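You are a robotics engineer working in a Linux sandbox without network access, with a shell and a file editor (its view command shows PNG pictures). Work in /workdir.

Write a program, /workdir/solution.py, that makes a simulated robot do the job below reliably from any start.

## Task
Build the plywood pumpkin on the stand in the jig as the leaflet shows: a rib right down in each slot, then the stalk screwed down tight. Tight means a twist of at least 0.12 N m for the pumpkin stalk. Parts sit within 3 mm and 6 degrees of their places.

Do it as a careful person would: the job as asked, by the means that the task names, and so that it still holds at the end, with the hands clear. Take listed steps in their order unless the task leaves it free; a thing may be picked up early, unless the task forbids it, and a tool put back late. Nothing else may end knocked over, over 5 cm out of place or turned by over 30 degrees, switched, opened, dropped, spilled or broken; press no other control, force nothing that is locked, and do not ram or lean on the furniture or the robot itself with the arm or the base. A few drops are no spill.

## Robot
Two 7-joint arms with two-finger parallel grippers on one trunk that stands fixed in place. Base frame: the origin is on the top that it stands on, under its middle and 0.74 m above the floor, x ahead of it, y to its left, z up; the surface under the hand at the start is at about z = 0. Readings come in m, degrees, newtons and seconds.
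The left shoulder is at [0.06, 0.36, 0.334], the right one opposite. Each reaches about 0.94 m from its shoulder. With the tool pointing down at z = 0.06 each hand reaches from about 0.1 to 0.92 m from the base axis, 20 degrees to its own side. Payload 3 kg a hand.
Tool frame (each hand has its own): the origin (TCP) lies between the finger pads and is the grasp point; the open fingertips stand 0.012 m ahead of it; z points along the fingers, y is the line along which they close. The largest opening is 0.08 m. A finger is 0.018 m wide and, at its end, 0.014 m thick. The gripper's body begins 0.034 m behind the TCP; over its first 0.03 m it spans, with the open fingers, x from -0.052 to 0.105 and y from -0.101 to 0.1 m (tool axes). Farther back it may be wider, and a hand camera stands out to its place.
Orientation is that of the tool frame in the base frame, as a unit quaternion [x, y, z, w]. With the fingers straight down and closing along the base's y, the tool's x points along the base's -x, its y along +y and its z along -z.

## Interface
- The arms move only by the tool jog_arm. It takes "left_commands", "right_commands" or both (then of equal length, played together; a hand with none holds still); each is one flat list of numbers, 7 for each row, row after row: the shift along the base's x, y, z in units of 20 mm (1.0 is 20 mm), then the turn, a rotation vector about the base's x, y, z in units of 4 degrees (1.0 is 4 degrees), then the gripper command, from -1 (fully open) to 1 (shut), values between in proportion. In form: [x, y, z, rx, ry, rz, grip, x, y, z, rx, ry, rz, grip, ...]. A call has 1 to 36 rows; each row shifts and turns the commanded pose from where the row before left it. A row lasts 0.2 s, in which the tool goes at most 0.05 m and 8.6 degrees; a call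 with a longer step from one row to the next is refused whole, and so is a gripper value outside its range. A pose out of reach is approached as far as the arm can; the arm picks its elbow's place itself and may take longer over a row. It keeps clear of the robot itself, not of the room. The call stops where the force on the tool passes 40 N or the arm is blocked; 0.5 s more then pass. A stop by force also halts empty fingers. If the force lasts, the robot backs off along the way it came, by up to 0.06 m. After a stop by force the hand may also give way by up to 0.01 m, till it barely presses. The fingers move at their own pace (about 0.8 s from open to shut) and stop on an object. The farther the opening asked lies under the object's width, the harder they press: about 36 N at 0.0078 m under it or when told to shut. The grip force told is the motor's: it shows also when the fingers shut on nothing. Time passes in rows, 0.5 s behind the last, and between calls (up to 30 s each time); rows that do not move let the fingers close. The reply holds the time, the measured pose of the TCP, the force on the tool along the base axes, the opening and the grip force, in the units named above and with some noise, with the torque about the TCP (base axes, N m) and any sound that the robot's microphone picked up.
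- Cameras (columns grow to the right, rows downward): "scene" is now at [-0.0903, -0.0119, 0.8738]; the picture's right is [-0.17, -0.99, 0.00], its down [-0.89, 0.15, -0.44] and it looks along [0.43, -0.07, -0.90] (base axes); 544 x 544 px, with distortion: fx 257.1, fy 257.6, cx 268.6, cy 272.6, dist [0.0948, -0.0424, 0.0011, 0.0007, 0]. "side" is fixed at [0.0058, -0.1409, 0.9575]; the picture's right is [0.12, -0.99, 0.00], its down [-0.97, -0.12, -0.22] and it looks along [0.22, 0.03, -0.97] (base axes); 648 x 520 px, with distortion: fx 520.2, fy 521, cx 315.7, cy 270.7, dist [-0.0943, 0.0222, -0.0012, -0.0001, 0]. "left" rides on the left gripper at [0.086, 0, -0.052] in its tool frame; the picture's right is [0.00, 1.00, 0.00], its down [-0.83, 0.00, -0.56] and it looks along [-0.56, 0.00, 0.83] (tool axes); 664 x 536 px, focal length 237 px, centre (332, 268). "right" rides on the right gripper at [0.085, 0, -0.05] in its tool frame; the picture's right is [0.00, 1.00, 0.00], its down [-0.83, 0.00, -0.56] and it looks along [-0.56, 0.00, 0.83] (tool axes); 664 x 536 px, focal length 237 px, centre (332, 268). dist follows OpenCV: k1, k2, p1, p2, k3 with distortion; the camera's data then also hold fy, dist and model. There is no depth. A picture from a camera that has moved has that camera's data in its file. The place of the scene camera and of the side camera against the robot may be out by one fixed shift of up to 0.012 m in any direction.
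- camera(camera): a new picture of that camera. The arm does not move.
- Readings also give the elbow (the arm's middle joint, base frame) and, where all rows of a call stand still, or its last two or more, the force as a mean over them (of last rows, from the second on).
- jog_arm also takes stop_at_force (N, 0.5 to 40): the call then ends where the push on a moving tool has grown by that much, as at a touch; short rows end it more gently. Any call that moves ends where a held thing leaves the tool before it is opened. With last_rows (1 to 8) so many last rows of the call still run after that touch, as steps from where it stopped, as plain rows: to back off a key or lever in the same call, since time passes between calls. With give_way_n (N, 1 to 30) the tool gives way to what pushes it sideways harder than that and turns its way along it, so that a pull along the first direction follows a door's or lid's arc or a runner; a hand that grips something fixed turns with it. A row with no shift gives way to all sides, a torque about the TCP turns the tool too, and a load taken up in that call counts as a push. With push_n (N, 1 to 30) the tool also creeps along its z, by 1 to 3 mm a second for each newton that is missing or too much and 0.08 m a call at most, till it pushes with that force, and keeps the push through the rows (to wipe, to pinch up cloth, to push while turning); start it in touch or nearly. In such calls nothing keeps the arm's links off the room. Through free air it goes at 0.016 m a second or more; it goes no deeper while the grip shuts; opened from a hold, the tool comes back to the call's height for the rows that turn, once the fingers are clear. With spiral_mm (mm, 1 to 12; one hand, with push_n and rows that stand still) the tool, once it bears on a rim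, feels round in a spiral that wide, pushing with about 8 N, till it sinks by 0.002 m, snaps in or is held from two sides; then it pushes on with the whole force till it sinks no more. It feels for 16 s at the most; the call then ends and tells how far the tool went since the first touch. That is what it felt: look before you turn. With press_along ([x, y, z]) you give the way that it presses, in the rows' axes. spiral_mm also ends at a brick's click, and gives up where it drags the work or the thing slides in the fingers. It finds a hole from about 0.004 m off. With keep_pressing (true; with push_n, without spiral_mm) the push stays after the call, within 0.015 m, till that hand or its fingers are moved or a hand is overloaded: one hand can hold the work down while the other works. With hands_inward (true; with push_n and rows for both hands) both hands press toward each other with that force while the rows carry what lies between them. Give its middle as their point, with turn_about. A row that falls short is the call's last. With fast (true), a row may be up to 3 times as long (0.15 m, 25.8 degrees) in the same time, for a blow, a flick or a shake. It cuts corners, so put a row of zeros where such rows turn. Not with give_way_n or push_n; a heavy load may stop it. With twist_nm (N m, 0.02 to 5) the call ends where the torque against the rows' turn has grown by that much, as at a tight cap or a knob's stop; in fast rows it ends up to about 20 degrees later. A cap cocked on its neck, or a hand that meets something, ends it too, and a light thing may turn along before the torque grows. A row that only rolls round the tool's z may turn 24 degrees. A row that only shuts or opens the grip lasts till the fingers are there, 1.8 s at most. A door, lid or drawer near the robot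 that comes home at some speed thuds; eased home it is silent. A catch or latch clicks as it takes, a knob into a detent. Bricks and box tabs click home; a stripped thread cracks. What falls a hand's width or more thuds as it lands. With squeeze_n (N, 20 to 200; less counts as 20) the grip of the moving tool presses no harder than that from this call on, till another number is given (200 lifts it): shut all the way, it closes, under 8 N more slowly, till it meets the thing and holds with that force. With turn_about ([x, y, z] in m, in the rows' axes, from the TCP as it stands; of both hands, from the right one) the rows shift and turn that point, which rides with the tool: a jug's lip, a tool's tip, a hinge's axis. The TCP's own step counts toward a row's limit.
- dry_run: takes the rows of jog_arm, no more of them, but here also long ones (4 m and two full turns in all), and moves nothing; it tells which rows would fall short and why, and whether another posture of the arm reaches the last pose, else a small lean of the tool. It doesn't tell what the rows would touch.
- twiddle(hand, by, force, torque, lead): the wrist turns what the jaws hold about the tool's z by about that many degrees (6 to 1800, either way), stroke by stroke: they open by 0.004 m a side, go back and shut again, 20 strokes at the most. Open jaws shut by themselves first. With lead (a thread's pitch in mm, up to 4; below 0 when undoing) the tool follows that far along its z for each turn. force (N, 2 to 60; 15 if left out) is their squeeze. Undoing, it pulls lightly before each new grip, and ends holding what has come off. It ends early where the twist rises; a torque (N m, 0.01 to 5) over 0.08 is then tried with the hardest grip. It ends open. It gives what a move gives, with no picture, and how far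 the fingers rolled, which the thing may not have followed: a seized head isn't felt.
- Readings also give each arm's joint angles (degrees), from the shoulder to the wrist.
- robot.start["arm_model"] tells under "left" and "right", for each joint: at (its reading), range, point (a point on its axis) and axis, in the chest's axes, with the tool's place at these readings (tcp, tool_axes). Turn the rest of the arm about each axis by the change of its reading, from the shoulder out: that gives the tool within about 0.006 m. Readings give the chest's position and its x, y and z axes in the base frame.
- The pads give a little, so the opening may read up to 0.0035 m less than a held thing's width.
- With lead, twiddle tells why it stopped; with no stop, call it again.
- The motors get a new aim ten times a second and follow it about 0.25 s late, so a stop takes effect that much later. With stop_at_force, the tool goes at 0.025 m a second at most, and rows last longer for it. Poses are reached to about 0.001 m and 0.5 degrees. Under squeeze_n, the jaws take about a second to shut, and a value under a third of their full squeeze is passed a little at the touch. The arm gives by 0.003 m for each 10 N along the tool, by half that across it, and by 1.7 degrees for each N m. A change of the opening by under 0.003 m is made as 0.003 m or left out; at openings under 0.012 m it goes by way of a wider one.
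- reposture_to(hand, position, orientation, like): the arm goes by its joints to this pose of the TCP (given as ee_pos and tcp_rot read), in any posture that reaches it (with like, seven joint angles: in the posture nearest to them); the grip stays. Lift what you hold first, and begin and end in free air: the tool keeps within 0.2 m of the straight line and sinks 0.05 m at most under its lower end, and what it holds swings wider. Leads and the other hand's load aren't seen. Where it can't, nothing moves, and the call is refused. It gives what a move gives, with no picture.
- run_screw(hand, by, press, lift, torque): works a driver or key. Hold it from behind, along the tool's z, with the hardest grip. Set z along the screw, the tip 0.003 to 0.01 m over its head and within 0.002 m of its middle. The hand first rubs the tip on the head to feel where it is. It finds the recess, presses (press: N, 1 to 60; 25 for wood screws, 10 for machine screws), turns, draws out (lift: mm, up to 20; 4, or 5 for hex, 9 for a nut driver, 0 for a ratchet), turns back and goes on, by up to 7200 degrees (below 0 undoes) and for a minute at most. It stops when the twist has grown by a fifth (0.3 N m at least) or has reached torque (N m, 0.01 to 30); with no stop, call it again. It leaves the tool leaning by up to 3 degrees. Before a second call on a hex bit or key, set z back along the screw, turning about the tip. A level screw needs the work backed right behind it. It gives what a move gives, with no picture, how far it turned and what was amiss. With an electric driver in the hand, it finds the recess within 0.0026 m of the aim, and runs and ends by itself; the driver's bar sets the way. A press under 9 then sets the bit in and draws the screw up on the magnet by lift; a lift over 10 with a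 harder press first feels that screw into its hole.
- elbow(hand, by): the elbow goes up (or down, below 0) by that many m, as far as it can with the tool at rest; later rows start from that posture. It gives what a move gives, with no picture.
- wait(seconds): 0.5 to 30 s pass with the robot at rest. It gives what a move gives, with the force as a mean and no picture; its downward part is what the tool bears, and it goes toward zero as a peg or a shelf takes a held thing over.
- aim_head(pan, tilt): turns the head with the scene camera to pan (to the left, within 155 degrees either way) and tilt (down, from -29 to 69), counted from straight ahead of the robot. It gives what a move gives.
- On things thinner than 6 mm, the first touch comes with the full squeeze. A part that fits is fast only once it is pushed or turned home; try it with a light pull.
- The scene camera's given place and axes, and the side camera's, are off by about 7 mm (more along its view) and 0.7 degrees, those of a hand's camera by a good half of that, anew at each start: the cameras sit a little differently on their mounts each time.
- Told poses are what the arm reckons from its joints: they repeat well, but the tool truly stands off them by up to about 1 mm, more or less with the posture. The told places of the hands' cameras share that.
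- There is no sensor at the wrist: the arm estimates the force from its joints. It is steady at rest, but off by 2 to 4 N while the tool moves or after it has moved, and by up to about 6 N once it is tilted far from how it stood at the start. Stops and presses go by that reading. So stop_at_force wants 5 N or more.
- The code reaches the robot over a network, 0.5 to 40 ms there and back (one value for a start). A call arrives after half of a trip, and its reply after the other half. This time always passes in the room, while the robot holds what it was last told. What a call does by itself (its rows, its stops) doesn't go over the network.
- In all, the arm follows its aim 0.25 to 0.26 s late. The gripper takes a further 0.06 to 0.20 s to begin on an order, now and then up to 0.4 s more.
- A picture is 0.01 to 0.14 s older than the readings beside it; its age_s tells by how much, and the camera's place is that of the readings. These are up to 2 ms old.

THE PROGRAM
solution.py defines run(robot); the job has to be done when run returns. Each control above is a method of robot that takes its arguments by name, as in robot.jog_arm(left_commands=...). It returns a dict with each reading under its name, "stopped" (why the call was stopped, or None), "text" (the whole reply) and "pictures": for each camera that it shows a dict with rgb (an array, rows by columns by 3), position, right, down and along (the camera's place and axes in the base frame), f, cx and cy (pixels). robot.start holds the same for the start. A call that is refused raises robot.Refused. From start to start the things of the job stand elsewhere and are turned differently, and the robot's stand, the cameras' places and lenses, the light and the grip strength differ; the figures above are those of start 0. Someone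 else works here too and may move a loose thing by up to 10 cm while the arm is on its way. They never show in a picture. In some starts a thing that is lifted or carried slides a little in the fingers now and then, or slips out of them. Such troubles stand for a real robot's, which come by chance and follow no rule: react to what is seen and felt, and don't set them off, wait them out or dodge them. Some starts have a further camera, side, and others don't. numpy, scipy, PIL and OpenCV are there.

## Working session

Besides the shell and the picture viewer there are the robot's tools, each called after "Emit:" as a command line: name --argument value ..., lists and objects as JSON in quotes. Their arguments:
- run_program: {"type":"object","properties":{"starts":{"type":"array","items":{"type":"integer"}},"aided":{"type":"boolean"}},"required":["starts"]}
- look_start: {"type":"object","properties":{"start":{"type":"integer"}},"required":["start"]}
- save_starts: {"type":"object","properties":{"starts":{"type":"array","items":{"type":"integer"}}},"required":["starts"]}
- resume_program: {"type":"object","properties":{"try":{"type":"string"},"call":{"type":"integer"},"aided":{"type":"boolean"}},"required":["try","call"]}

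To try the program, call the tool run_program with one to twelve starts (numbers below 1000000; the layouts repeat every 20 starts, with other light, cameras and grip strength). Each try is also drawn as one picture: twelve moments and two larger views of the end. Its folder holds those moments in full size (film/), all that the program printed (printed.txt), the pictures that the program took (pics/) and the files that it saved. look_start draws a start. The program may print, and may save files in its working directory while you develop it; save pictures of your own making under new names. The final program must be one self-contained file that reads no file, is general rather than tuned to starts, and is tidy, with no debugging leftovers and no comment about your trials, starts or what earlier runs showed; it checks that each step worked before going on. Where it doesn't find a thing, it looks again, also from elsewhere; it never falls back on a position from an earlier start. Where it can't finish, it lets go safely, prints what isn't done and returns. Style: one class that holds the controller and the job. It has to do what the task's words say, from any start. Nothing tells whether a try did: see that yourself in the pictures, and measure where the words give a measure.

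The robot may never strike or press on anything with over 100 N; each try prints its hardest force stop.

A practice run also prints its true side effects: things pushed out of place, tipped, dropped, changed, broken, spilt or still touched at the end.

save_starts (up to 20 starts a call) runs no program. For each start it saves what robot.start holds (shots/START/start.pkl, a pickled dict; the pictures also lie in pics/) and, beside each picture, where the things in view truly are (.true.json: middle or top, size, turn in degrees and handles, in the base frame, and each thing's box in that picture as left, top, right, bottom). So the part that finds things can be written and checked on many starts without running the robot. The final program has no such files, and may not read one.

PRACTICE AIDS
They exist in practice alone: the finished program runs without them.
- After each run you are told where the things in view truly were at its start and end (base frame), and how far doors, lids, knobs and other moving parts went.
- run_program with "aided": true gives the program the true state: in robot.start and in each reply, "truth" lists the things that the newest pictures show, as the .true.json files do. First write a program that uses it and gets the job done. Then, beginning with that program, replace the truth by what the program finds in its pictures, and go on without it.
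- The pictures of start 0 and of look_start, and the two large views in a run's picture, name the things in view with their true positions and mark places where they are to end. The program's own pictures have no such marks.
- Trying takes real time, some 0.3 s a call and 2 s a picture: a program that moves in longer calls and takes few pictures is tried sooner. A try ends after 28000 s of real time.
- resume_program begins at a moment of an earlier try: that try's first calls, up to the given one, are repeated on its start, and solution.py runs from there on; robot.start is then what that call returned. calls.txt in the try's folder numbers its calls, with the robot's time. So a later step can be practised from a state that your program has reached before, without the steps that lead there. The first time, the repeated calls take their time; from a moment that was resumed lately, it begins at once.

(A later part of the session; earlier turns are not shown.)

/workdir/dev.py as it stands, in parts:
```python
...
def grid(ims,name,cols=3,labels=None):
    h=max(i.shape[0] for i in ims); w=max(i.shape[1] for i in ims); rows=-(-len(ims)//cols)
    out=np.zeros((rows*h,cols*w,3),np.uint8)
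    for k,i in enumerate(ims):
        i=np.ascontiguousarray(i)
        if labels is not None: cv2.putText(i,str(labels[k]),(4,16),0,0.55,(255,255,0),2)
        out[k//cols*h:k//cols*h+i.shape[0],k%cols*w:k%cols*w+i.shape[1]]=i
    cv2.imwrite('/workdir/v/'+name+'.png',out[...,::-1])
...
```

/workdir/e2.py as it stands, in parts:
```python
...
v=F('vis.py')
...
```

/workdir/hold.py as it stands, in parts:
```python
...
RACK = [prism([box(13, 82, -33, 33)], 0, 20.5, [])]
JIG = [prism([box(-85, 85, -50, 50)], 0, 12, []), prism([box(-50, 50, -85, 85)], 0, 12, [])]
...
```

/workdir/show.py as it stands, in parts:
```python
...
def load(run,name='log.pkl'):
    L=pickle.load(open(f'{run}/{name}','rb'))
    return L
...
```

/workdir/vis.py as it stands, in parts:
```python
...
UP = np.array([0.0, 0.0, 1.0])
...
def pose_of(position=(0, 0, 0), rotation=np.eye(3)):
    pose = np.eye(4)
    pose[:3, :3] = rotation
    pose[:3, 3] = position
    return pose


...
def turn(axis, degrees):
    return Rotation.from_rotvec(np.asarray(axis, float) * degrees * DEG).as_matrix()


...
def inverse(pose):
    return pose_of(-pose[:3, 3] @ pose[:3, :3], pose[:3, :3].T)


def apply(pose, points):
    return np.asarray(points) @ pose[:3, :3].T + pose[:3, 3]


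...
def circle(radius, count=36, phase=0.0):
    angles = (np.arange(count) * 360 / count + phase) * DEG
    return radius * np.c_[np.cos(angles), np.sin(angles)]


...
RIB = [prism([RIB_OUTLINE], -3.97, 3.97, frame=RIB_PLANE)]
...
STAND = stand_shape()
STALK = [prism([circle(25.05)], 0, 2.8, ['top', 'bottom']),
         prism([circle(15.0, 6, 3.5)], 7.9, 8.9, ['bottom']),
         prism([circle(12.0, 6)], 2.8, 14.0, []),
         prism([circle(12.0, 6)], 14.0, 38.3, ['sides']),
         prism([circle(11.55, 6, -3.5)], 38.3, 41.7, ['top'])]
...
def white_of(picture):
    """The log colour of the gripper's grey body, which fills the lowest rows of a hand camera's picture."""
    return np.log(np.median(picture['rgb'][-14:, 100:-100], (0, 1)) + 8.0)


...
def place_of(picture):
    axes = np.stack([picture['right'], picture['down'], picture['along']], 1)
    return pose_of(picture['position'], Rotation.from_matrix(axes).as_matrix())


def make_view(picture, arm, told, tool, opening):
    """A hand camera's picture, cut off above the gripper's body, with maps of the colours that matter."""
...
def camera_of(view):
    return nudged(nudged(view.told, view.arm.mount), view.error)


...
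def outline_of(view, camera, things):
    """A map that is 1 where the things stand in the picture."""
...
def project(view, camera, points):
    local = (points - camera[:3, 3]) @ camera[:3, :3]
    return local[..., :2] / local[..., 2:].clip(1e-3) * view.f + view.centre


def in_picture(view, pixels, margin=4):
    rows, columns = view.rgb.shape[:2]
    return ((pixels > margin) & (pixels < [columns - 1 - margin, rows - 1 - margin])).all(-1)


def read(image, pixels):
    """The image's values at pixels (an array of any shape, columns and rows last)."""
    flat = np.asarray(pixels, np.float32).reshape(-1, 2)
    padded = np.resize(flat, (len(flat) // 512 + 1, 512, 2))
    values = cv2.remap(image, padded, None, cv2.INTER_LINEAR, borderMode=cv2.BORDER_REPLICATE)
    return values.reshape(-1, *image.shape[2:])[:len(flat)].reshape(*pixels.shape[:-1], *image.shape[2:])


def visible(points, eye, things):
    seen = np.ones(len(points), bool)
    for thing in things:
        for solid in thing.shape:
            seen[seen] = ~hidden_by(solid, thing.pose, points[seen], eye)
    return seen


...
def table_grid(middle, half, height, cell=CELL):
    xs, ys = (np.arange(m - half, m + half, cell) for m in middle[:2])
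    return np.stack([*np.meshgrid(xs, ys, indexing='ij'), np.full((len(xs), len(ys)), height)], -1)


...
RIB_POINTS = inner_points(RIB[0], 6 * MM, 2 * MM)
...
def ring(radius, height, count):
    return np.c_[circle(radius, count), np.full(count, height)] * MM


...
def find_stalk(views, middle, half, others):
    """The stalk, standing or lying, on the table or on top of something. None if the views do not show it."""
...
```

```bash
cd /workdir; ls runs/042_start127; ls runs/042_start127/pics | tail -40; tail -5 runs/042_start127/calls.txt | cut -c1-200; cat dev.py; cat runs/042_start127/pics/$(ls runs/042_start127/pics | grep json | tail -1)
```

```text
calls.txt
film
film.png
pics
printed.txt
solution.py
250_left.json
250_left.png
253_left.json
253_left.png
260_left.json
260_left.png
266_left.json
266_left.png
271_left.json
271_left.png
277_left.json
277_left.png
282_left.json
282_left.png
287_left.json
287_left.png
292_left.json
292_left.png
299_left.json
299_left.png
304_left.json
304_left.png
310_left.json
310_left.png
315_left.json
315_left.png
320_left.json
320_left.png
326_left.json
326_left.png
331_left.json
331_left.png
336_left.json
336_left.png
342_left.json
342_left.png
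347_left.json
347_left.png
352_left.json
352_left.png
316 425.1 s dry_run
317 427.0 s reposture_to
318 427.0 s dry_run
319 427.1 s camera
320 442.6 s reposture_to
import pickle,glob,sys,time
exec(''.join(open('/workdir/'+n+'.py').read() for n in ('vis','kin','hold','ctl')))
np.set_printoptions(suppress=True,linewidth=190,legacy='1.25')
def pp(T): return f"{np.round(T[:3,3]*1000,1)} {np.round(Rotation.from_matrix(T[:3,:3]).as_euler('xyz',degrees=True),1)}"
def pm(m): return f"{np.round(m[:3]*1000,1)} {np.round(m[3:]/DEG,1)}"
def note(*a): print('   ',*a)
def spy(run,st=''):
    start,log=pickle.load(open(glob.glob(f'/workdir/runs/{run}*{st}/spy.pkl')[0],'rb')); return start,[None]+log
def spic(log,i,cam=None):
    P=log[i][2]['pictures']; p=dict(P[cam] if cam else next(iter(P.values()))); p['rgb']=cv2.imdecode(p['rgb'],-1); return p
def last_state(log,i):
    while 'left_ee_pos' not in log[i][2] or log[i][0]=='dry_run': i-=1
    return log[i][2]
def cams(log,name=None): return [i for i in range(1,len(log)) if log[i][0]=='camera' and name in (None,log[i][1]['camera'])]
class Fake:
    Refused=ValueError
    def __init__(s,start,log): s.start,s.log,s.i=start,log,0
    def camera(s,camera): return {'pictures':{camera:spic(s.log,s.i)}}
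def builder(run,st=''):
    start,log=spy(run,st); return PumpkinBuilder(Fake(start,log)),log
def view(b,i):
    b.robot.i=i; b.state=last_state(b.robot.log,i); b.arm=b.arms[b.robot.log[i][1]['camera']=='right']; return b.look()
def grid(ims,name,cols=3,labels=None):
    h=max(i.shape[0] for i in ims); w=max(i.shape[1] for i in ims); rows=-(-len(ims)//cols)
    out=np.zeros((rows*h,cols*w,3),np.uint8)
    for k,i in enumerate(ims):
        i=np.ascontiguousarray(i)
        if labels is not None: cv2.putText(i,str(labels[k]),(4,16),0,0.55,(255,255,0),2)
        out[k//cols*h:k//cols*h+i.shape[0],k%cols*w:k%cols*w+i.shape[1]]=i
    cv2.imwrite('/workdir/v/'+name+'.png',out[...,::-1])
def draw(view,things,others=(),scale=3,box=None,reach=2,gain=1.5):
    im=(255*(view.rgb/255.*gain).clip(0,1)**0.8).astype(np.uint8)
    cam=camera_of(view); E=[]
    for t in things:
        e=find_edges(view,cam,t,[o for o in [*things,*others] if o is not t],reach)
        if e: E.append((e,project(view,cam,apply(t.pose,e.points))))
    if box is None:
        if not E: return im
        P=np.vstack([p for _,p in E]); box=np.r_[(P.min(0)-12).clip(0),P.max(0)+12].astype(int)
    x0,y0,x1,y1=box; im=im[y0:y1,x0:x1]
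    if scale>20: scale=scale/max(im.shape[:2])
    im=cv2.resize(im,None,fx=scale,fy=scale,interpolation=cv2.INTER_CUBIC)
    for e,P in E:
        for p,f,m in zip(P,e.found,e.miss):
            q=((p-[x0,y0]+0.5)*scale-0.5)*16
            cv2.circle(im,(int(q[0]),int(q[1])),18,(0,255,0) if f and abs(m)<0.5 else (255,255,0) if f and abs(m)<1 else (255,0,255),-1,cv2.LINE_AA,4)
    return im
def joints(L,lo=1,hi=None,by=20):
    last={}
    for i in range(lo,hi or len(L)):
        n,k,r=L[i]
        if n in('jog_arm','twiddle','reposture_to','elbow'):
            h=k.get('hand') or ('left' if 'left_commands' in k else 'right'); q=np.array(r[h+'_joint angles'])
            if h not in last or np.abs(q-last[h]).max()>by:
                R=Rotation.from_quat(r[h+'_tcp_rot']).as_matrix(); last[h]=q
                print(i,h[0],np.round(np.array(r[h+'_ee_pos'])*1000).astype(int),int(heading(-R[:,0])),'lean',int(np.arccos(min(1,-R[2,2]))/DEG),q.round().astype(int),np.round(r[h+'_elbow'],2),[l[:150] for l in r['text'].split('\n') if 'reach' in l])
def surveyed(run,st='',both=True):
    """replays the survey from the pictures taken before the first narrowing of the jaws"""
    b,L=builder(run,st)
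    end=next((i for i in range(1,len(L)) if L[i][0]=='jog_arm' and min(L[i][2]['left_gripper_width'],L[i][2]['right_gripper_width'])<0.06),len(L))
    for name in ('left','right')[:1+both]:
        V=[view(b,i) for i in cams(L,name) if i<end]
        if not V: continue
        rest=[V[1:],[]] if name=='left' else [V,[]]
        b.look_round=lambda *a,**k: rest.pop(0)
        views=V[:1] if name=='left' else []
        b.calibrate(views,find_stand(V[0],V[0].tool[:3,3],0.4) if name=='left' else b.stand)
        if name=='left': b.take_stock(views); b.views=views
    del b.look_round
    return b,L
def true_rib(L,i): return [t for t in L[i][2]['truth'] if 'rib' in t['name']]
{"position": [0.2051, -0.3695, 0.3317], "right": [0.2617, 0.9651, 0.0008], "down": [0.7964, -0.2164, 0.5648], "along": [0.5453, -0.1472, -0.8252], "f": 237.0, "cx": 332.0, "cy": 268.0, "age_s": 0.136}
```

```bash
cd /workdir; cat > t47.py <<'EOF'
from dev import *
import json,os
d='runs/042_start127/pics/'
fs=sorted(f for f in os.listdir(d) if f.endswith('left.png'))
print(fs)
ims=[cv2.imread(d+f)[...,::-1] for f in fs[-15:-9]]
grid(ims,'a',3,fs[-15:-9])
EOF
python t47.py
```

```text
['000_left.png', '009_left.png', '015_left.png', '021_left.png', '026_left.png', '031_left.png', '037_left.png', '043_left.png', '048_left.png', '054_left.png', '059_left.png', '217_left.png', '222_left.png', '225_left.png', '226_left.png', '229_left.png', '234_left.png', '242_left.png', '247_left.png', '249_left.png', '250_left.png', '253_left.png', '260_left.png', '266_left.png', '271_left.png', '277_left.png', '282_left.png', '287_left.png', '292_left.png', '299_left.png', '304_left.png', '310_left.png', '315_left.png', '320_left.png', '326_left.png', '331_left.png', '336_left.png', '342_left.png', '347_left.png', '352_left.png']
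```

View /workdir/v/a.png

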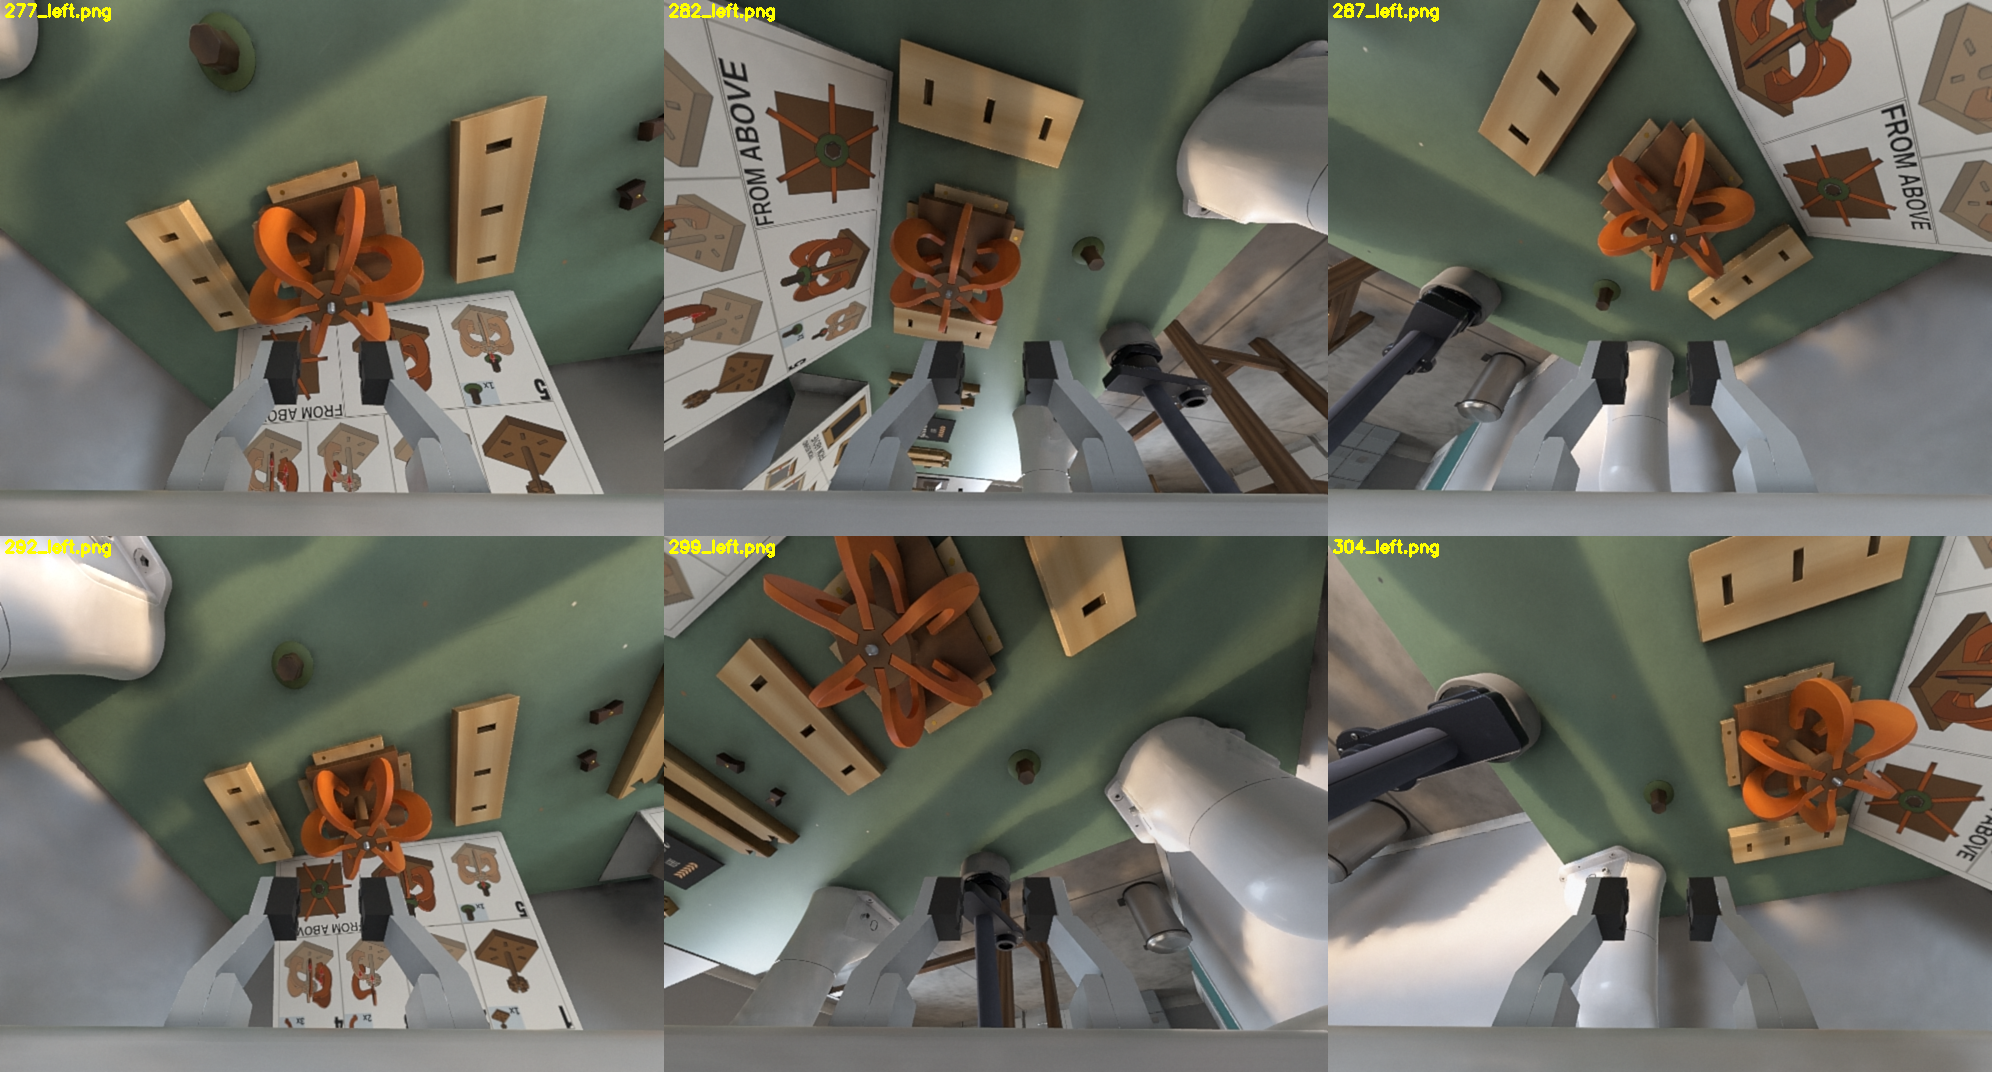

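```bash
cd /workdir; cat >> dev.py <<'EOF'
import json,os
def fpic(d,f):
    p=json.load(open(d+f[:-4]+'.json')); p={k:np.array(v) if isinstance(v,list) else v for k,v in p.items()}; p['rgb']=cv2.imread(d+f)[...,::-1].copy(); return p
def fviews(run,name='left'):
    """views from a final-build run's pictures (no calibration)"""
    d=f'/workdir/runs/{run}/pics/'; fs=sorted((f for f in os.listdir(d) if f.endswith(name+'.png') and not f.startswith('000')),key=lambda f:int(f.split('_')[0]))
    arm=Record(white=white_of(fpic(d,fs[0])),mount=np.zeros(6)); eye=pose_of([0.086,0,-0.052],Rotation.from_matrix(np.array([[0,1,0],[-.83,0,-.56],[-.56,0,.83]]).T).as_matrix())
    def mk(f):
        p=fpic(d,f); return make_view(p,arm,place_of(p),place_of(p)@inverse(eye),0.06)
    return d,fs,arm,mk
EOF
cat > t47.py <<'EOF'
from dev import *
d,fs,arm,mk=fviews('042_start127')
for f in fs: print(f[:3],np.round(white_of(fpic(d,f))-white_of(fpic(d,f))[1],3),end='; ')
V=[mk(f) for f in fs[-15:-9]]
grid([(np.dstack([v.wood,v.olive,v.table])*255).astype(np.uint8) for v in V],'a',3)
for k in (0,3):
    print(find_stalk(V[k:k+3],np.array([.18,-.135,0]),.35,[]))
EOF
python t47.py | cut -c1-1500
```

```text
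009 [-0.034  0.     0.033]; 015 [-0.014  0.     0.014]; 021 [-0.026  0.     0.026]; 026 [-0.008  0.     0.008]; 031 [-0.051  0.     0.044]; 037 [-0.033  0.     0.032]; 043 [0.008 0.    0.   ]; 048 [-0.006  0.     0.024]; 054 [-0.011  0.     0.017]; 059 [ 0.007  0.    -0.007]; 217 [-0.012  0.     0.012]; 222 [0.011 0.    0.006]; 225 [0.    0.    0.018]; 226 [-0.007  0.     0.013]; 229 [0.006 0.    0.017]; 234 [0.005 0.    0.016]; 242 [-0.007  0.     0.013]; 247 [-0.012  0.     0.018]; 249 [0.    0.    0.013]; 250 [0.007 0.    0.007]; 253 [ 0.052  0.    -0.02 ]; 260 [ 0.042  0.    -0.022]; 266 [-0.015  0.     0.007]; 271 [-0.006  0.     0.024]; 277 [ 0.019  0.    -0.026]; 282 [-0.014  0.     0.021]; 287 [-0.024  0.     0.024]; 292 [0.006 0.    0.   ]; 299 [ 0.008  0.    -0.008]; 304 [ 0.015  0.    -0.023]; 310 [-0.014  0.     0.02 ]; 315 [-0.024  0.     0.029]; 320 [0. 0. 0.]; 326 [ 0.015  0.    -0.023]; 331 [ 0.008  0.    -0.024]; 336 [-0.025  0.     0.044]; 342 [-0.013  0.     0.019]; 347 [-0.013  0.     0.007]; 352 [-0.028  0.     0.014]; None
None
```

View /workdir/v/a.png

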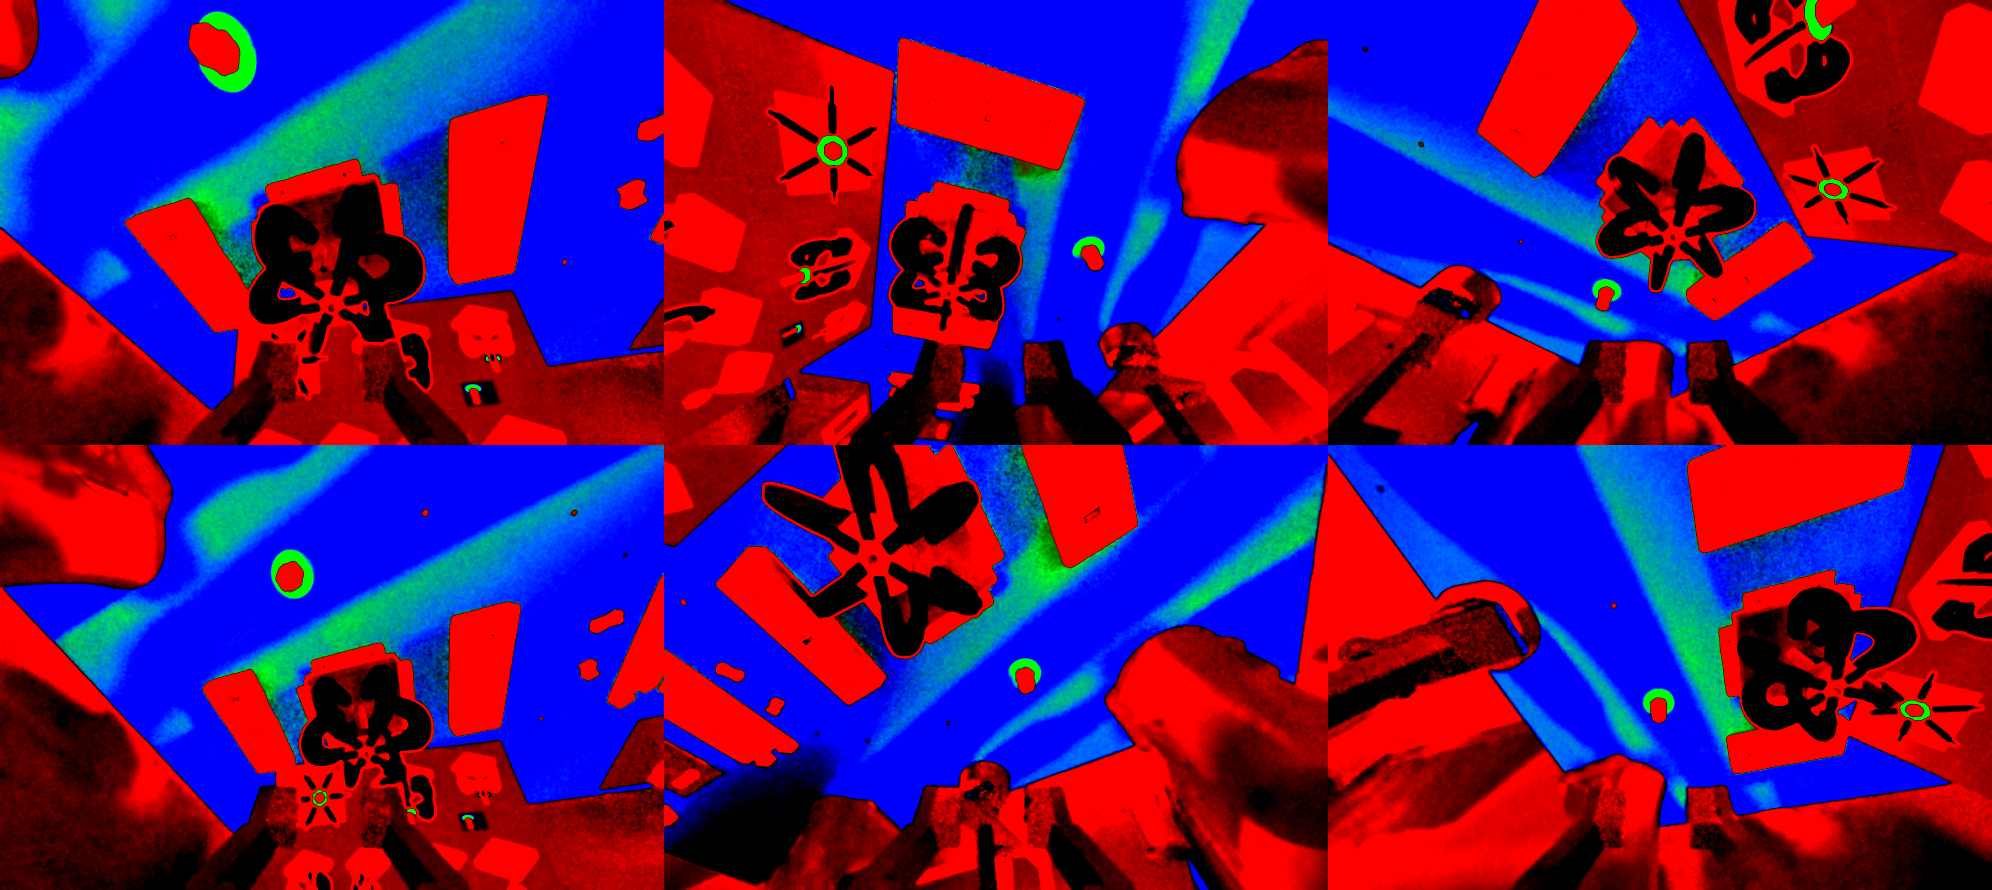

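```bash
cd /workdir; ls shots | tr '\n' ' '; ls shots/0 shots/0/pics 2>/dev/null; ls runs | wc -l; df -h . | tail -1
```

```text
0 1 10 11 12 13 14 15 16 17 18 19 2 3 4 5 6 7 8 9 shots/0:
pics
start.pkl

shots/0/pics:
000_left.json
000_left.png
000_left.true.json
000_right.json
000_right.png
000_right.true.json
000_scene.json
000_scene.png
000_scene.true.json
000_side.json
000_side.png
000_side.true.json
127
/dev/vda        252G  9.6G   72G  12% /
```

Emit:
save_starts --starts '[1000,1001,1002,1003,1004,1005,1006,1007,1008,1009,1010,1011,1012,1013,1014,1015,1016,1017,1018,1019]'

```text
shots/1000: start.pkl, pics/000_scene.true.json, pics/000_right.true.json, pics/000_left.true.json, pics/000_side.true.json
shots/1001: start.pkl, pics/000_scene.true.json, pics/000_right.true.json, pics/000_left.true.json, pics/000_side.true.json
shots/1002: start.pkl, pics/000_scene.true.json, pics/000_right.true.json, pics/000_left.true.json, pics/000_side.true.json
shots/1003: start.pkl, pics/000_scene.true.json, pics/000_right.true.json, pics/000_left.true.json, pics/000_side.true.json
shots/1004: start.pkl, pics/000_scene.true.json, pics/000_right.true.json, pics/000_left.true.json, pics/000_side.true.json
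shots/1005: start.pkl, pics/000_scene.true.json, pics/000_right.true.json, pics/000_left.true.json, pics/000_side.true.json
shots/1006: start.pkl, pics/000_scene.true.json, pics/000_right.true.json, pics/000_left.true.json, pics/000_side.true.json
shots/1007: start.pkl, pics/000_scene.true.json, pics/000_right.true.json, pics/000_left.true.json, pics/000_side.true.json
shots/1008: start.pkl, pics/000_scene.true.json, pics/000_right.true.json, pics/000_left.true.json, pics/000_side.true.json
shots/1009: start.pkl, pics/000_scene.true.json, pics/000_right.true.json, pics/000_left.true.json, pics/000_side.true.json
shots/1010: start.pkl, pics/000_scene.true.json, pics/000_right.true.json, pics/000_left.true.json, pics/000_side.true.json
shots/1011: start.pkl, pics/000_scene.true.json, pics/000_right.true.json, pics/000_left.true.json, pics/000_side.true.json
shots/1012: start.pkl, pics/000_scene.true.json, pics/000_right.true.json, pics/000_left.true.json, pics/000_side.true.json
shots/1013: start.pkl, pics/000_scene.true.json, pics/000_right.true.json, pics/000_left.true.json, pics/000_side.true.json
shots/1014: start.pkl, pics/000_scene.true.json, pics/000_right.true.json, pics/000_left.true.json, pics/000_side.true.json
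shots/1015: start.pkl, pics/000_scene.true.json, pics/000_right.true.json, pics/000_left.true.json, pics/000_side.true.json
shots/1016: start.pkl, pics/000_scene.true.json, pics/000_right.true.json, pics/000_left.true.json, pics/000_side.true.json
shots/1017: start.pkl, pics/000_scene.true.json, pics/000_right.true.json, pics/000_left.true.json, pics/000_side.true.json
shots/1018: start.pkl, pics/000_scene.true.json, pics/000_right.true.json, pics/000_left.true.json, pics/000_side.true.json
shots/1019: start.pkl, pics/000_scene.true.json, pics/000_right.true.json, pics/000_left.true.json, pics/000_side.true.json
```

Emit:
save_starts --starts '[1020,1021,1022,1023,1024,1025,1026,1027,1028,1029,1030,1031,1032,1033,1034,1035,1036,1037,1038,1039]'

```text
shots/1020: start.pkl, pics/000_scene.true.json, pics/000_right.true.json, pics/000_left.true.json, pics/000_side.true.json
shots/1021: start.pkl, pics/000_scene.true.json, pics/000_right.true.json, pics/000_left.true.json, pics/000_side.true.json
shots/1022: start.pkl, pics/000_scene.true.json, pics/000_right.true.json, pics/000_left.true.json, pics/000_side.true.json
shots/1023: start.pkl, pics/000_scene.true.json, pics/000_right.true.json, pics/000_left.true.json, pics/000_side.true.json
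shots/1024: start.pkl, pics/000_scene.true.json, pics/000_right.true.json, pics/000_left.true.json, pics/000_side.true.json
shots/1025: start.pkl, pics/000_scene.true.json, pics/000_right.true.json, pics/000_left.true.json, pics/000_side.true.json
shots/1026: start.pkl, pics/000_scene.true.json, pics/000_right.true.json, pics/000_left.true.json, pics/000_side.true.json
shots/1027: start.pkl, pics/000_scene.true.json, pics/000_right.true.json, pics/000_left.true.json, pics/000_side.true.json
shots/1028: start.pkl, pics/000_scene.true.json, pics/000_right.true.json, pics/000_left.true.json, pics/000_side.true.json
shots/1029: start.pkl, pics/000_scene.true.json, pics/000_right.true.json, pics/000_left.true.json, pics/000_side.true.json
shots/1030: start.pkl, pics/000_scene.true.json, pics/000_right.true.json, pics/000_left.true.json, pics/000_side.true.json
shots/1031: start.pkl, pics/000_scene.true.json, pics/000_right.true.json, pics/000_left.true.json, pics/000_side.true.json
shots/1032: start.pkl, pics/000_scene.true.json, pics/000_right.true.json, pics/000_left.true.json, pics/000_side.true.json
shots/1033: start.pkl, pics/000_scene.true.json, pics/000_right.true.json, pics/000_left.true.json, pics/000_side.true.json
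shots/1034: start.pkl, pics/000_scene.true.json, pics/000_right.true.json, pics/000_left.true.json, pics/000_side.true.json
shots/1035: start.pkl, pics/000_scene.true.json, pics/000_right.true.json, pics/000_left.true.json, pics/000_side.true.json
shots/1036: start.pkl, pics/000_scene.true.json, pics/000_right.true.json, pics/000_left.true.json, pics/000_side.true.json
shots/1037: start.pkl, pics/000_scene.true.json, pics/000_right.true.json, pics/000_left.true.json, pics/000_side.true.json
shots/1038: start.pkl, pics/000_scene.true.json, pics/000_right.true.json, pics/000_left.true.json, pics/000_side.true.json
shots/1039: start.pkl, pics/000_scene.true.json, pics/000_right.true.json, pics/000_left.true.json, pics/000_side.true.json
```

Emit:
save_starts --starts '[1040,1041,1042,1043,1044,1045,1046,1047,1048,1049,1050,1051,1052,1053,1054,1055,1056,1057,1058,1059]'

```text
shots/1040: start.pkl, pics/000_scene.true.json, pics/000_right.true.json, pics/000_left.true.json, pics/000_side.true.json
shots/1041: start.pkl, pics/000_scene.true.json, pics/000_right.true.json, pics/000_left.true.json, pics/000_side.true.json
shots/1042: start.pkl, pics/000_scene.true.json, pics/000_right.true.json, pics/000_left.true.json, pics/000_side.true.json
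shots/1043: start.pkl, pics/000_scene.true.json, pics/000_right.true.json, pics/000_left.true.json, pics/000_side.true.json
shots/1044: start.pkl, pics/000_scene.true.json, pics/000_right.true.json, pics/000_left.true.json, pics/000_side.true.json
shots/1045: start.pkl, pics/000_scene.true.json, pics/000_right.true.json, pics/000_left.true.json, pics/000_side.true.json
shots/1046: start.pkl, pics/000_scene.true.json, pics/000_right.true.json, pics/000_left.true.json, pics/000_side.true.json
shots/1047: start.pkl, pics/000_scene.true.json, pics/000_right.true.json, pics/000_left.true.json, pics/000_side.true.json
shots/1048: start.pkl, pics/000_scene.true.json, pics/000_right.true.json, pics/000_left.true.json, pics/000_side.true.json
shots/1049: start.pkl, pics/000_scene.true.json, pics/000_right.true.json, pics/000_left.true.json, pics/000_side.true.json
shots/1050: start.pkl, pics/000_scene.true.json, pics/000_right.true.json, pics/000_left.true.json, pics/000_side.true.json
shots/1051: start.pkl, pics/000_scene.true.json, pics/000_right.true.json, pics/000_left.true.json, pics/000_side.true.json
shots/1052: start.pkl, pics/000_scene.true.json, pics/000_right.true.json, pics/000_left.true.json, pics/000_side.true.json
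shots/1053: start.pkl, pics/000_scene.true.json, pics/000_right.true.json, pics/000_left.true.json, pics/000_side.true.json
shots/1054: start.pkl, pics/000_scene.true.json, pics/000_right.true.json, pics/000_left.true.json, pics/000_side.true.json
shots/1055: start.pkl, pics/000_scene.true.json, pics/000_right.true.json, pics/000_left.true.json, pics/000_side.true.json
shots/1056: start.pkl, pics/000_scene.true.json, pics/000_right.true.json, pics/000_left.true.json, pics/000_side.true.json
shots/1057: start.pkl, pics/000_scene.true.json, pics/000_right.true.json, pics/000_left.true.json, pics/000_side.true.json
shots/1058: start.pkl, pics/000_scene.true.json, pics/000_right.true.json, pics/000_left.true.json, pics/000_side.true.json
shots/1059: start.pkl, pics/000_scene.true.json, pics/000_right.true.json, pics/000_left.true.json, pics/000_side.true.json
```

Emit:
save_starts --starts '[1060,1061,1062,1063,1064,1065,1066,1067,1068,1069,1070,1071,1072,1073,1074,1075,1076,1077,1078,1079]'

```text
shots/1060: start.pkl, pics/000_scene.true.json, pics/000_right.true.json, pics/000_left.true.json, pics/000_side.true.json
shots/1061: start.pkl, pics/000_scene.true.json, pics/000_right.true.json, pics/000_left.true.json, pics/000_side.true.json
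shots/1062: start.pkl, pics/000_scene.true.json, pics/000_right.true.json, pics/000_left.true.json, pics/000_side.true.json
shots/1063: start.pkl, pics/000_scene.true.json, pics/000_right.true.json, pics/000_left.true.json, pics/000_side.true.json
shots/1064: start.pkl, pics/000_scene.true.json, pics/000_right.true.json, pics/000_left.true.json, pics/000_side.true.json
shots/1065: start.pkl, pics/000_scene.true.json, pics/000_right.true.json, pics/000_left.true.json, pics/000_side.true.json
shots/1066: start.pkl, pics/000_scene.true.json, pics/000_right.true.json, pics/000_left.true.json, pics/000_side.true.json
shots/1067: start.pkl, pics/000_scene.true.json, pics/000_right.true.json, pics/000_left.true.json, pics/000_side.true.json
shots/1068: start.pkl, pics/000_scene.true.json, pics/000_right.true.json, pics/000_left.true.json, pics/000_side.true.json
shots/1069: start.pkl, pics/000_scene.true.json, pics/000_right.true.json, pics/000_left.true.json, pics/000_side.true.json
shots/1070: start.pkl, pics/000_scene.true.json, pics/000_right.true.json, pics/000_left.true.json, pics/000_side.true.json
shots/1071: start.pkl, pics/000_scene.true.json, pics/000_right.true.json, pics/000_left.true.json, pics/000_side.true.json
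shots/1072: start.pkl, pics/000_scene.true.json, pics/000_right.true.json, pics/000_left.true.json, pics/000_side.true.json
shots/1073: start.pkl, pics/000_scene.true.json, pics/000_right.true.json, pics/000_left.true.json, pics/000_side.true.json
shots/1074: start.pkl, pics/000_scene.true.json, pics/000_right.true.json, pics/000_left.true.json, pics/000_side.true.json
shots/1075: start.pkl, pics/000_scene.true.json, pics/000_right.true.json, pics/000_left.true.json, pics/000_side.true.json
shots/1076: start.pkl, pics/000_scene.true.json, pics/000_right.true.json, pics/000_left.true.json, pics/000_side.true.json
shots/1077: start.pkl, pics/000_scene.true.json, pics/000_right.true.json, pics/000_left.true.json, pics/000_side.true.json
shots/1078: start.pkl, pics/000_scene.true.json, pics/000_right.true.json, pics/000_left.true.json, pics/000_side.true.json
shots/1079: start.pkl, pics/000_scene.true.json, pics/000_right.true.json, pics/000_left.true.json, pics/000_side.true.json
```

Emit:
save_starts --starts '[1080,1081,1082,1083,1084,1085,1086,1087,1088,1089,1090,1091,1092,1093,1094,1095,1096,1097,1098,1099]'

```text
shots/1080: start.pkl, pics/000_scene.true.json, pics/000_right.true.json, pics/000_left.true.json, pics/000_side.true.json
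shots/1081: start.pkl, pics/000_scene.true.json, pics/000_right.true.json, pics/000_left.true.json, pics/000_side.true.json
shots/1082: start.pkl, pics/000_scene.true.json, pics/000_right.true.json, pics/000_left.true.json, pics/000_side.true.json
shots/1083: start.pkl, pics/000_scene.true.json, pics/000_right.true.json, pics/000_left.true.json, pics/000_side.true.json
shots/1084: start.pkl, pics/000_scene.true.json, pics/000_right.true.json, pics/000_left.true.json, pics/000_side.true.json
shots/1085: start.pkl, pics/000_scene.true.json, pics/000_right.true.json, pics/000_left.true.json, pics/000_side.true.json
shots/1086: start.pkl, pics/000_scene.true.json, pics/000_right.true.json, pics/000_left.true.json, pics/000_side.true.json
shots/1087: start.pkl, pics/000_scene.true.json, pics/000_right.true.json, pics/000_left.true.json, pics/000_side.true.json
shots/1088: start.pkl, pics/000_scene.true.json, pics/000_right.true.json, pics/000_left.true.json, pics/000_side.true.json
shots/1089: start.pkl, pics/000_scene.true.json, pics/000_right.true.json, pics/000_left.true.json, pics/000_side.true.json
shots/1090: start.pkl, pics/000_scene.true.json, pics/000_right.true.json, pics/000_left.true.json, pics/000_side.true.json
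shots/1091: start.pkl, pics/000_scene.true.json, pics/000_right.true.json, pics/000_left.true.json, pics/000_side.true.json
shots/1092: start.pkl, pics/000_scene.true.json, pics/000_right.true.json, pics/000_left.true.json, pics/000_side.true.json
shots/1093: start.pkl, pics/000_scene.true.json, pics/000_right.true.json, pics/000_left.true.json, pics/000_side.true.json
shots/1094: start.pkl, pics/000_scene.true.json, pics/000_right.true.json, pics/000_left.true.json, pics/000_side.true.json
shots/1095: start.pkl, pics/000_scene.true.json, pics/000_right.true.json, pics/000_left.true.json, pics/000_side.true.json
shots/1096: start.pkl, pics/000_scene.true.json, pics/000_right.true.json, pics/000_left.true.json, pics/000_side.true.json
shots/1097: start.pkl, pics/000_scene.true.json, pics/000_right.true.json, pics/000_left.true.json, pics/000_side.true.json
shots/1098: start.pkl, pics/000_scene.true.json, pics/000_right.true.json, pics/000_left.true.json, pics/000_side.true.json
shots/1099: start.pkl, pics/000_scene.true.json, pics/000_right.true.json, pics/000_left.true.json, pics/000_side.true.json
```

Emit:
save_starts --starts '[1100,1101,1102,1103,1104,1105,1106,1107,1108,1109,1110,1111,1112,1113,1114,1115,1116,1117,1118,1119]'

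```text
shots/1100: start.pkl, pics/000_scene.true.json, pics/000_right.true.json, pics/000_left.true.json, pics/000_side.true.json
shots/1101: start.pkl, pics/000_scene.true.json, pics/000_right.true.json, pics/000_left.true.json, pics/000_side.true.json
shots/1102: start.pkl, pics/000_scene.true.json, pics/000_right.true.json, pics/000_left.true.json, pics/000_side.true.json
shots/1103: start.pkl, pics/000_scene.true.json, pics/000_right.true.json, pics/000_left.true.json, pics/000_side.true.json
shots/1104: start.pkl, pics/000_scene.true.json, pics/000_right.true.json, pics/000_left.true.json, pics/000_side.true.json
shots/1105: start.pkl, pics/000_scene.true.json, pics/000_right.true.json, pics/000_left.true.json, pics/000_side.true.json
shots/1106: start.pkl, pics/000_scene.true.json, pics/000_right.true.json, pics/000_left.true.json, pics/000_side.true.json
shots/1107: start.pkl, pics/000_scene.true.json, pics/000_right.true.json, pics/000_left.true.json, pics/000_side.true.json
shots/1108: start.pkl, pics/000_scene.true.json, pics/000_right.true.json, pics/000_left.true.json, pics/000_side.true.json
shots/1109: start.pkl, pics/000_scene.true.json, pics/000_right.true.json, pics/000_left.true.json, pics/000_side.true.json
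shots/1110: start.pkl, pics/000_scene.true.json, pics/000_right.true.json, pics/000_left.true.json, pics/000_side.true.json
shots/1111: start.pkl, pics/000_scene.true.json, pics/000_right.true.json, pics/000_left.true.json, pics/000_side.true.json
shots/1112: start.pkl, pics/000_scene.true.json, pics/000_right.true.json, pics/000_left.true.json, pics/000_side.true.json
shots/1113: start.pkl, pics/000_scene.true.json, pics/000_right.true.json, pics/000_left.true.json, pics/000_side.true.json
shots/1114: start.pkl, pics/000_scene.true.json, pics/000_right.true.json, pics/000_left.true.json, pics/000_side.true.json
shots/1115: start.pkl, pics/000_scene.true.json, pics/000_right.true.json, pics/000_left.true.json, pics/000_side.true.json
shots/1116: start.pkl, pics/000_scene.true.json, pics/000_right.true.json, pics/000_left.true.json, pics/000_side.true.json
shots/1117: start.pkl, pics/000_scene.true.json, pics/000_right.true.json, pics/000_left.true.json, pics/000_side.true.json
shots/1118: start.pkl, pics/000_scene.true.json, pics/000_right.true.json, pics/000_left.true.json, pics/000_side.true.json
shots/1119: start.pkl, pics/000_scene.true.json, pics/000_right.true.json, pics/000_left.true.json, pics/000_side.true.json
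```

Emit:
save_starts --starts '[1120,1121,1122,1123,1124,1125,1126,1127,1128,1129,1130,1131,1132,1133,1134,1135,1136,1137,1138,127]'

```text
shots/1120: start.pkl, pics/000_scene.true.json, pics/000_right.true.json, pics/000_left.true.json, pics/000_side.true.json
shots/1121: start.pkl, pics/000_scene.true.json, pics/000_right.true.json, pics/000_left.true.json, pics/000_side.true.json
shots/1122: start.pkl, pics/000_scene.true.json, pics/000_right.true.json, pics/000_left.true.json, pics/000_side.true.json
shots/1123: start.pkl, pics/000_scene.true.json, pics/000_right.true.json, pics/000_left.true.json, pics/000_side.true.json
shots/1124: start.pkl, pics/000_scene.true.json, pics/000_right.true.json, pics/000_left.true.json, pics/000_side.true.json
shots/1125: start.pkl, pics/000_scene.true.json, pics/000_right.true.json, pics/000_left.true.json, pics/000_side.true.json
shots/1126: start.pkl, pics/000_scene.true.json, pics/000_right.true.json, pics/000_left.true.json, pics/000_side.true.json
shots/1127: start.pkl, pics/000_scene.true.json, pics/000_right.true.json, pics/000_left.true.json, pics/000_side.true.json
shots/1128: start.pkl, pics/000_scene.true.json, pics/000_right.true.json, pics/000_left.true.json, pics/000_side.true.json
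shots/1129: start.pkl, pics/000_scene.true.json, pics/000_right.true.json, pics/000_left.true.json, pics/000_side.true.json
shots/1130: start.pkl, pics/000_scene.true.json, pics/000_right.true.json, pics/000_left.true.json, pics/000_side.true.json
shots/1131: start.pkl, pics/000_scene.true.json, pics/000_right.true.json, pics/000_left.true.json, pics/000_side.true.json
shots/1132: start.pkl, pics/000_scene.true.json, pics/000_right.true.json, pics/000_left.true.json, pics/000_side.true.json
shots/1133: start.pkl, pics/000_scene.true.json, pics/000_right.true.json, pics/000_left.true.json, pics/000_side.true.json
shots/1134: start.pkl, pics/000_scene.true.json, pics/000_right.true.json, pics/000_left.true.json, pics/000_side.true.json
shots/1135: start.pkl, pics/000_scene.true.json, pics/000_right.true.json, pics/000_left.true.json, pics/000_side.true.json
shots/1136: start.pkl, pics/000_scene.true.json, pics/000_right.true.json, pics/000_left.true.json, pics/000_side.true.json
shots/1137: start.pkl, pics/000_scene.true.json, pics/000_right.true.json, pics/000_left.true.json, pics/000_side.true.json
shots/1138: start.pkl, pics/000_scene.true.json, pics/000_right.true.json, pics/000_left.true.json, pics/000_side.true.json
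shots/127: start.pkl, pics/000_scene.true.json, pics/000_right.true.json, pics/000_left.true.json, pics/000_side.true.json
```

```bash
cd /workdir; python - <<'EOF'
import json
t=json.load(open('shots/127/pics/000_right.true.json'))
t=t if isinstance(t,list) else t['things']
print(t[0]); print([x['name'] for x in t])
EOF
cat > t48.py <<'EOF'
from dev import *
def shot(n,name):
    s=pickle.load(open(f'shots/{n}/start.pkl','rb')); p=s['pictures'][name]
    tr={}
    for f in glob.glob(f'shots/{n}/pics/*.true.json'):
        t=json.load(open(f)); t=t if isinstance(t,list) else t['things']
        for x in t: tr[(x['name'],tuple(x['centre']))]=x
    tool=pose_of(s[name+'_ee_pos'],Rotation.from_quat(s[name+'_tcp_rot']).as_matrix())
    return s,p,tool,list(tr.values())
def logs(p,white):
    rgb=cv2.GaussianBlur(np.asarray(p['rgb'][:445],np.float32),(0,0),0.85)
    return np.log(rgb+8)-white
if __name__=='__main__':
  out=[]
  for n in sorted(map(int,os.listdir('shots'))):
    for name in ('left','right'):
        s,p,tool,tr=shot(n,name)
        w=white_of(p); arm=Record(white=w,mount=np.zeros(6)); v=make_view(p,arm,place_of(p),tool,0.08); cam=camera_of(v)
        L=logs(p,w)
        st=next(x for x in tr if 'stand' in x['name']); c=np.array(st['centre'])*[1,1,0]
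        sk=next((x for x in tr if 'stalk' in x['name']),None)
        things=[Record(shape=STAND,pose=pose_of(c)),Record(shape=JIG,pose=pose_of(c))]
        ribs=[Record(shape=RIB,pose=pose_of(np.array(x['centre'])*[1,1,0],turn(UP,x['yaw']))@pose_of([-.05,0,0])) for x in tr if 'rib' in x['name']]
        things+=ribs+[Record(shape=RACK,pose=r.pose) for r in ribs]
        if sk: stalk=Record(shape=STALK,pose=pose_of(np.array(sk['centre'])*[1,1,0])); things.append(stalk)
        m=cv2.dilate(outline_of(v,cam,things+[v.hand]),np.ones((15,15),np.uint8))
        G=table_grid([c[0]-.07,c[1]],.26,0,.004).reshape(-1,3); G=G[(G[:,0]<c[0]+.1)&(G[:,0]>.1)&(np.linalg.norm(G[:,:2]-[.06,-.36],axis=1)>.15)]
        px=project(v,cam,G); px=px[in_picture(v,px)]; px=px[read(m,px)==0]
        rec=dict(n=n,name=name,white=w,table=read(L.astype(np.float32),px))
        if sk:
            P=apply(stalk.pose,ring(20,3,24)); px=project(v,cam,P); ok=in_picture(v,px)&visible(P,cam[:3,3],[Record(shape=STALK[1:],pose=stalk.pose),v.hand,*things[:-1]])
            rec['disc']=read(L.astype(np.float32),px[ok])
            P=apply(stalk.pose,ring(5,42,12)); px=project(v,cam,P); ok=in_picture(v,px)&visible(P,cam[:3,3],[v.hand,*things[:-1]])
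            rec['peg']=read(L.astype(np.float32),px[ok])
        P=np.vstack([apply(r.pose,RIB_POINTS[RIB_POINTS[:,2]>.04]) for r in ribs]); px=project(v,cam,P); ok=in_picture(v,px)&visible(P,cam[:3,3],[v.hand,things[0]])
        rec['rib']=read(L.astype(np.float32),px[ok])
        out.append(rec)
  pickle.dump(out,open('col.pkl','wb'))
EOF
time python t48.py
cat > t49.py <<'EOF'
import pickle,numpy as np,cv2
R=pickle.load(open('col.pkl','rb'))
im=np.full((900,1200,3),255,np.uint8)
def xy(a): return np.c_[(a[:,0]-a[:,1]+.45)*800,900-(a[:,1]-a[:,2]+.15)*800].astype(int)
for g in np.arange(-.4,1.1,.1):
    x=int((g+.45)*800); y=int(900-(g+.15)*800); cv2.line(im,(x,0),(x,900),(220,220,220)); cv2.line(im,(0,y),(1200,y),(220,220,220))
    cv2.putText(im,f'{g:.1f}',(x,895),0,.4,(0,0,0)); cv2.putText(im,f'{g:.1f}',(0,y),0,.4,(0,0,0))
for r in R:
    t=r['table']
    if len(t)>50:
        t=t[np.argsort(t[:,1]-t[:,2])]; k=len(t)
        a=np.array([np.median(t[int(k*l):int(k*h)],0) for l,h in ((.03,.1),(.45,.55),(.9,.97))])
        cv2.polylines(im,[xy(a)],False,(255,150,0),1)
for key,col in (('disc',(0,150,0)),('peg',(0,0,0)),('rib',(0,100,255))):
    for r in R:
        if len(r.get(key,[]))>5: cv2.circle(im,tuple(map(int,xy(np.median(r[key],0)[None])[0])),3,col,-1)
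cv2.imwrite('v/a.png',im)
w=np.array([r['white'] for r in R]); print(np.percentile(np.c_[np.exp(w[:,1])-8,w[:,0]-w[:,1],w[:,1]-w[:,2]],[0,5,50,95,100],0).round(2))
EOF
python t49.py
```

```text
{'name': 'pumpkin rib', 'centre': [0.3, 0.051, 0.067], 'size': [0.076, 0.008, 0.116], 'yaw': 90.0, 'tilt': 0, 'foot_top_z': [0.009, 0.125]}
['pumpkin rib', 'pumpkin rib', 'pumpkin rib', 'pumpkin rib', 'pumpkin rib', 'pumpkin rib', 'pumpkin stalk', 'pumpkin leaflet', 'slotted oak stand', 'bow-tie wedge', 'bow-tie wedge', 'grooved frame rail', 'grooved frame rail']Traceback (most recent call last):
  File "/workdir/t48.py", line 20, in <module>
    st=next(x for x in tr if 'stand' in x['name']); c=np.array(st['centre'])*[1,1,0]
StopIteration

real	0m3.613s
user	0m3.320s
sys	0m0.201s
Traceback (most recent call last):
  File "/workdir/t49.py", line 2, in <module>
    R=pickle.load(open('col.pkl','rb'))
                  ~~~~^^^^^^^^^^^^^^^^
FileNotFoundError: [Errno 2] No such file or directory: 'col.pkl'
```

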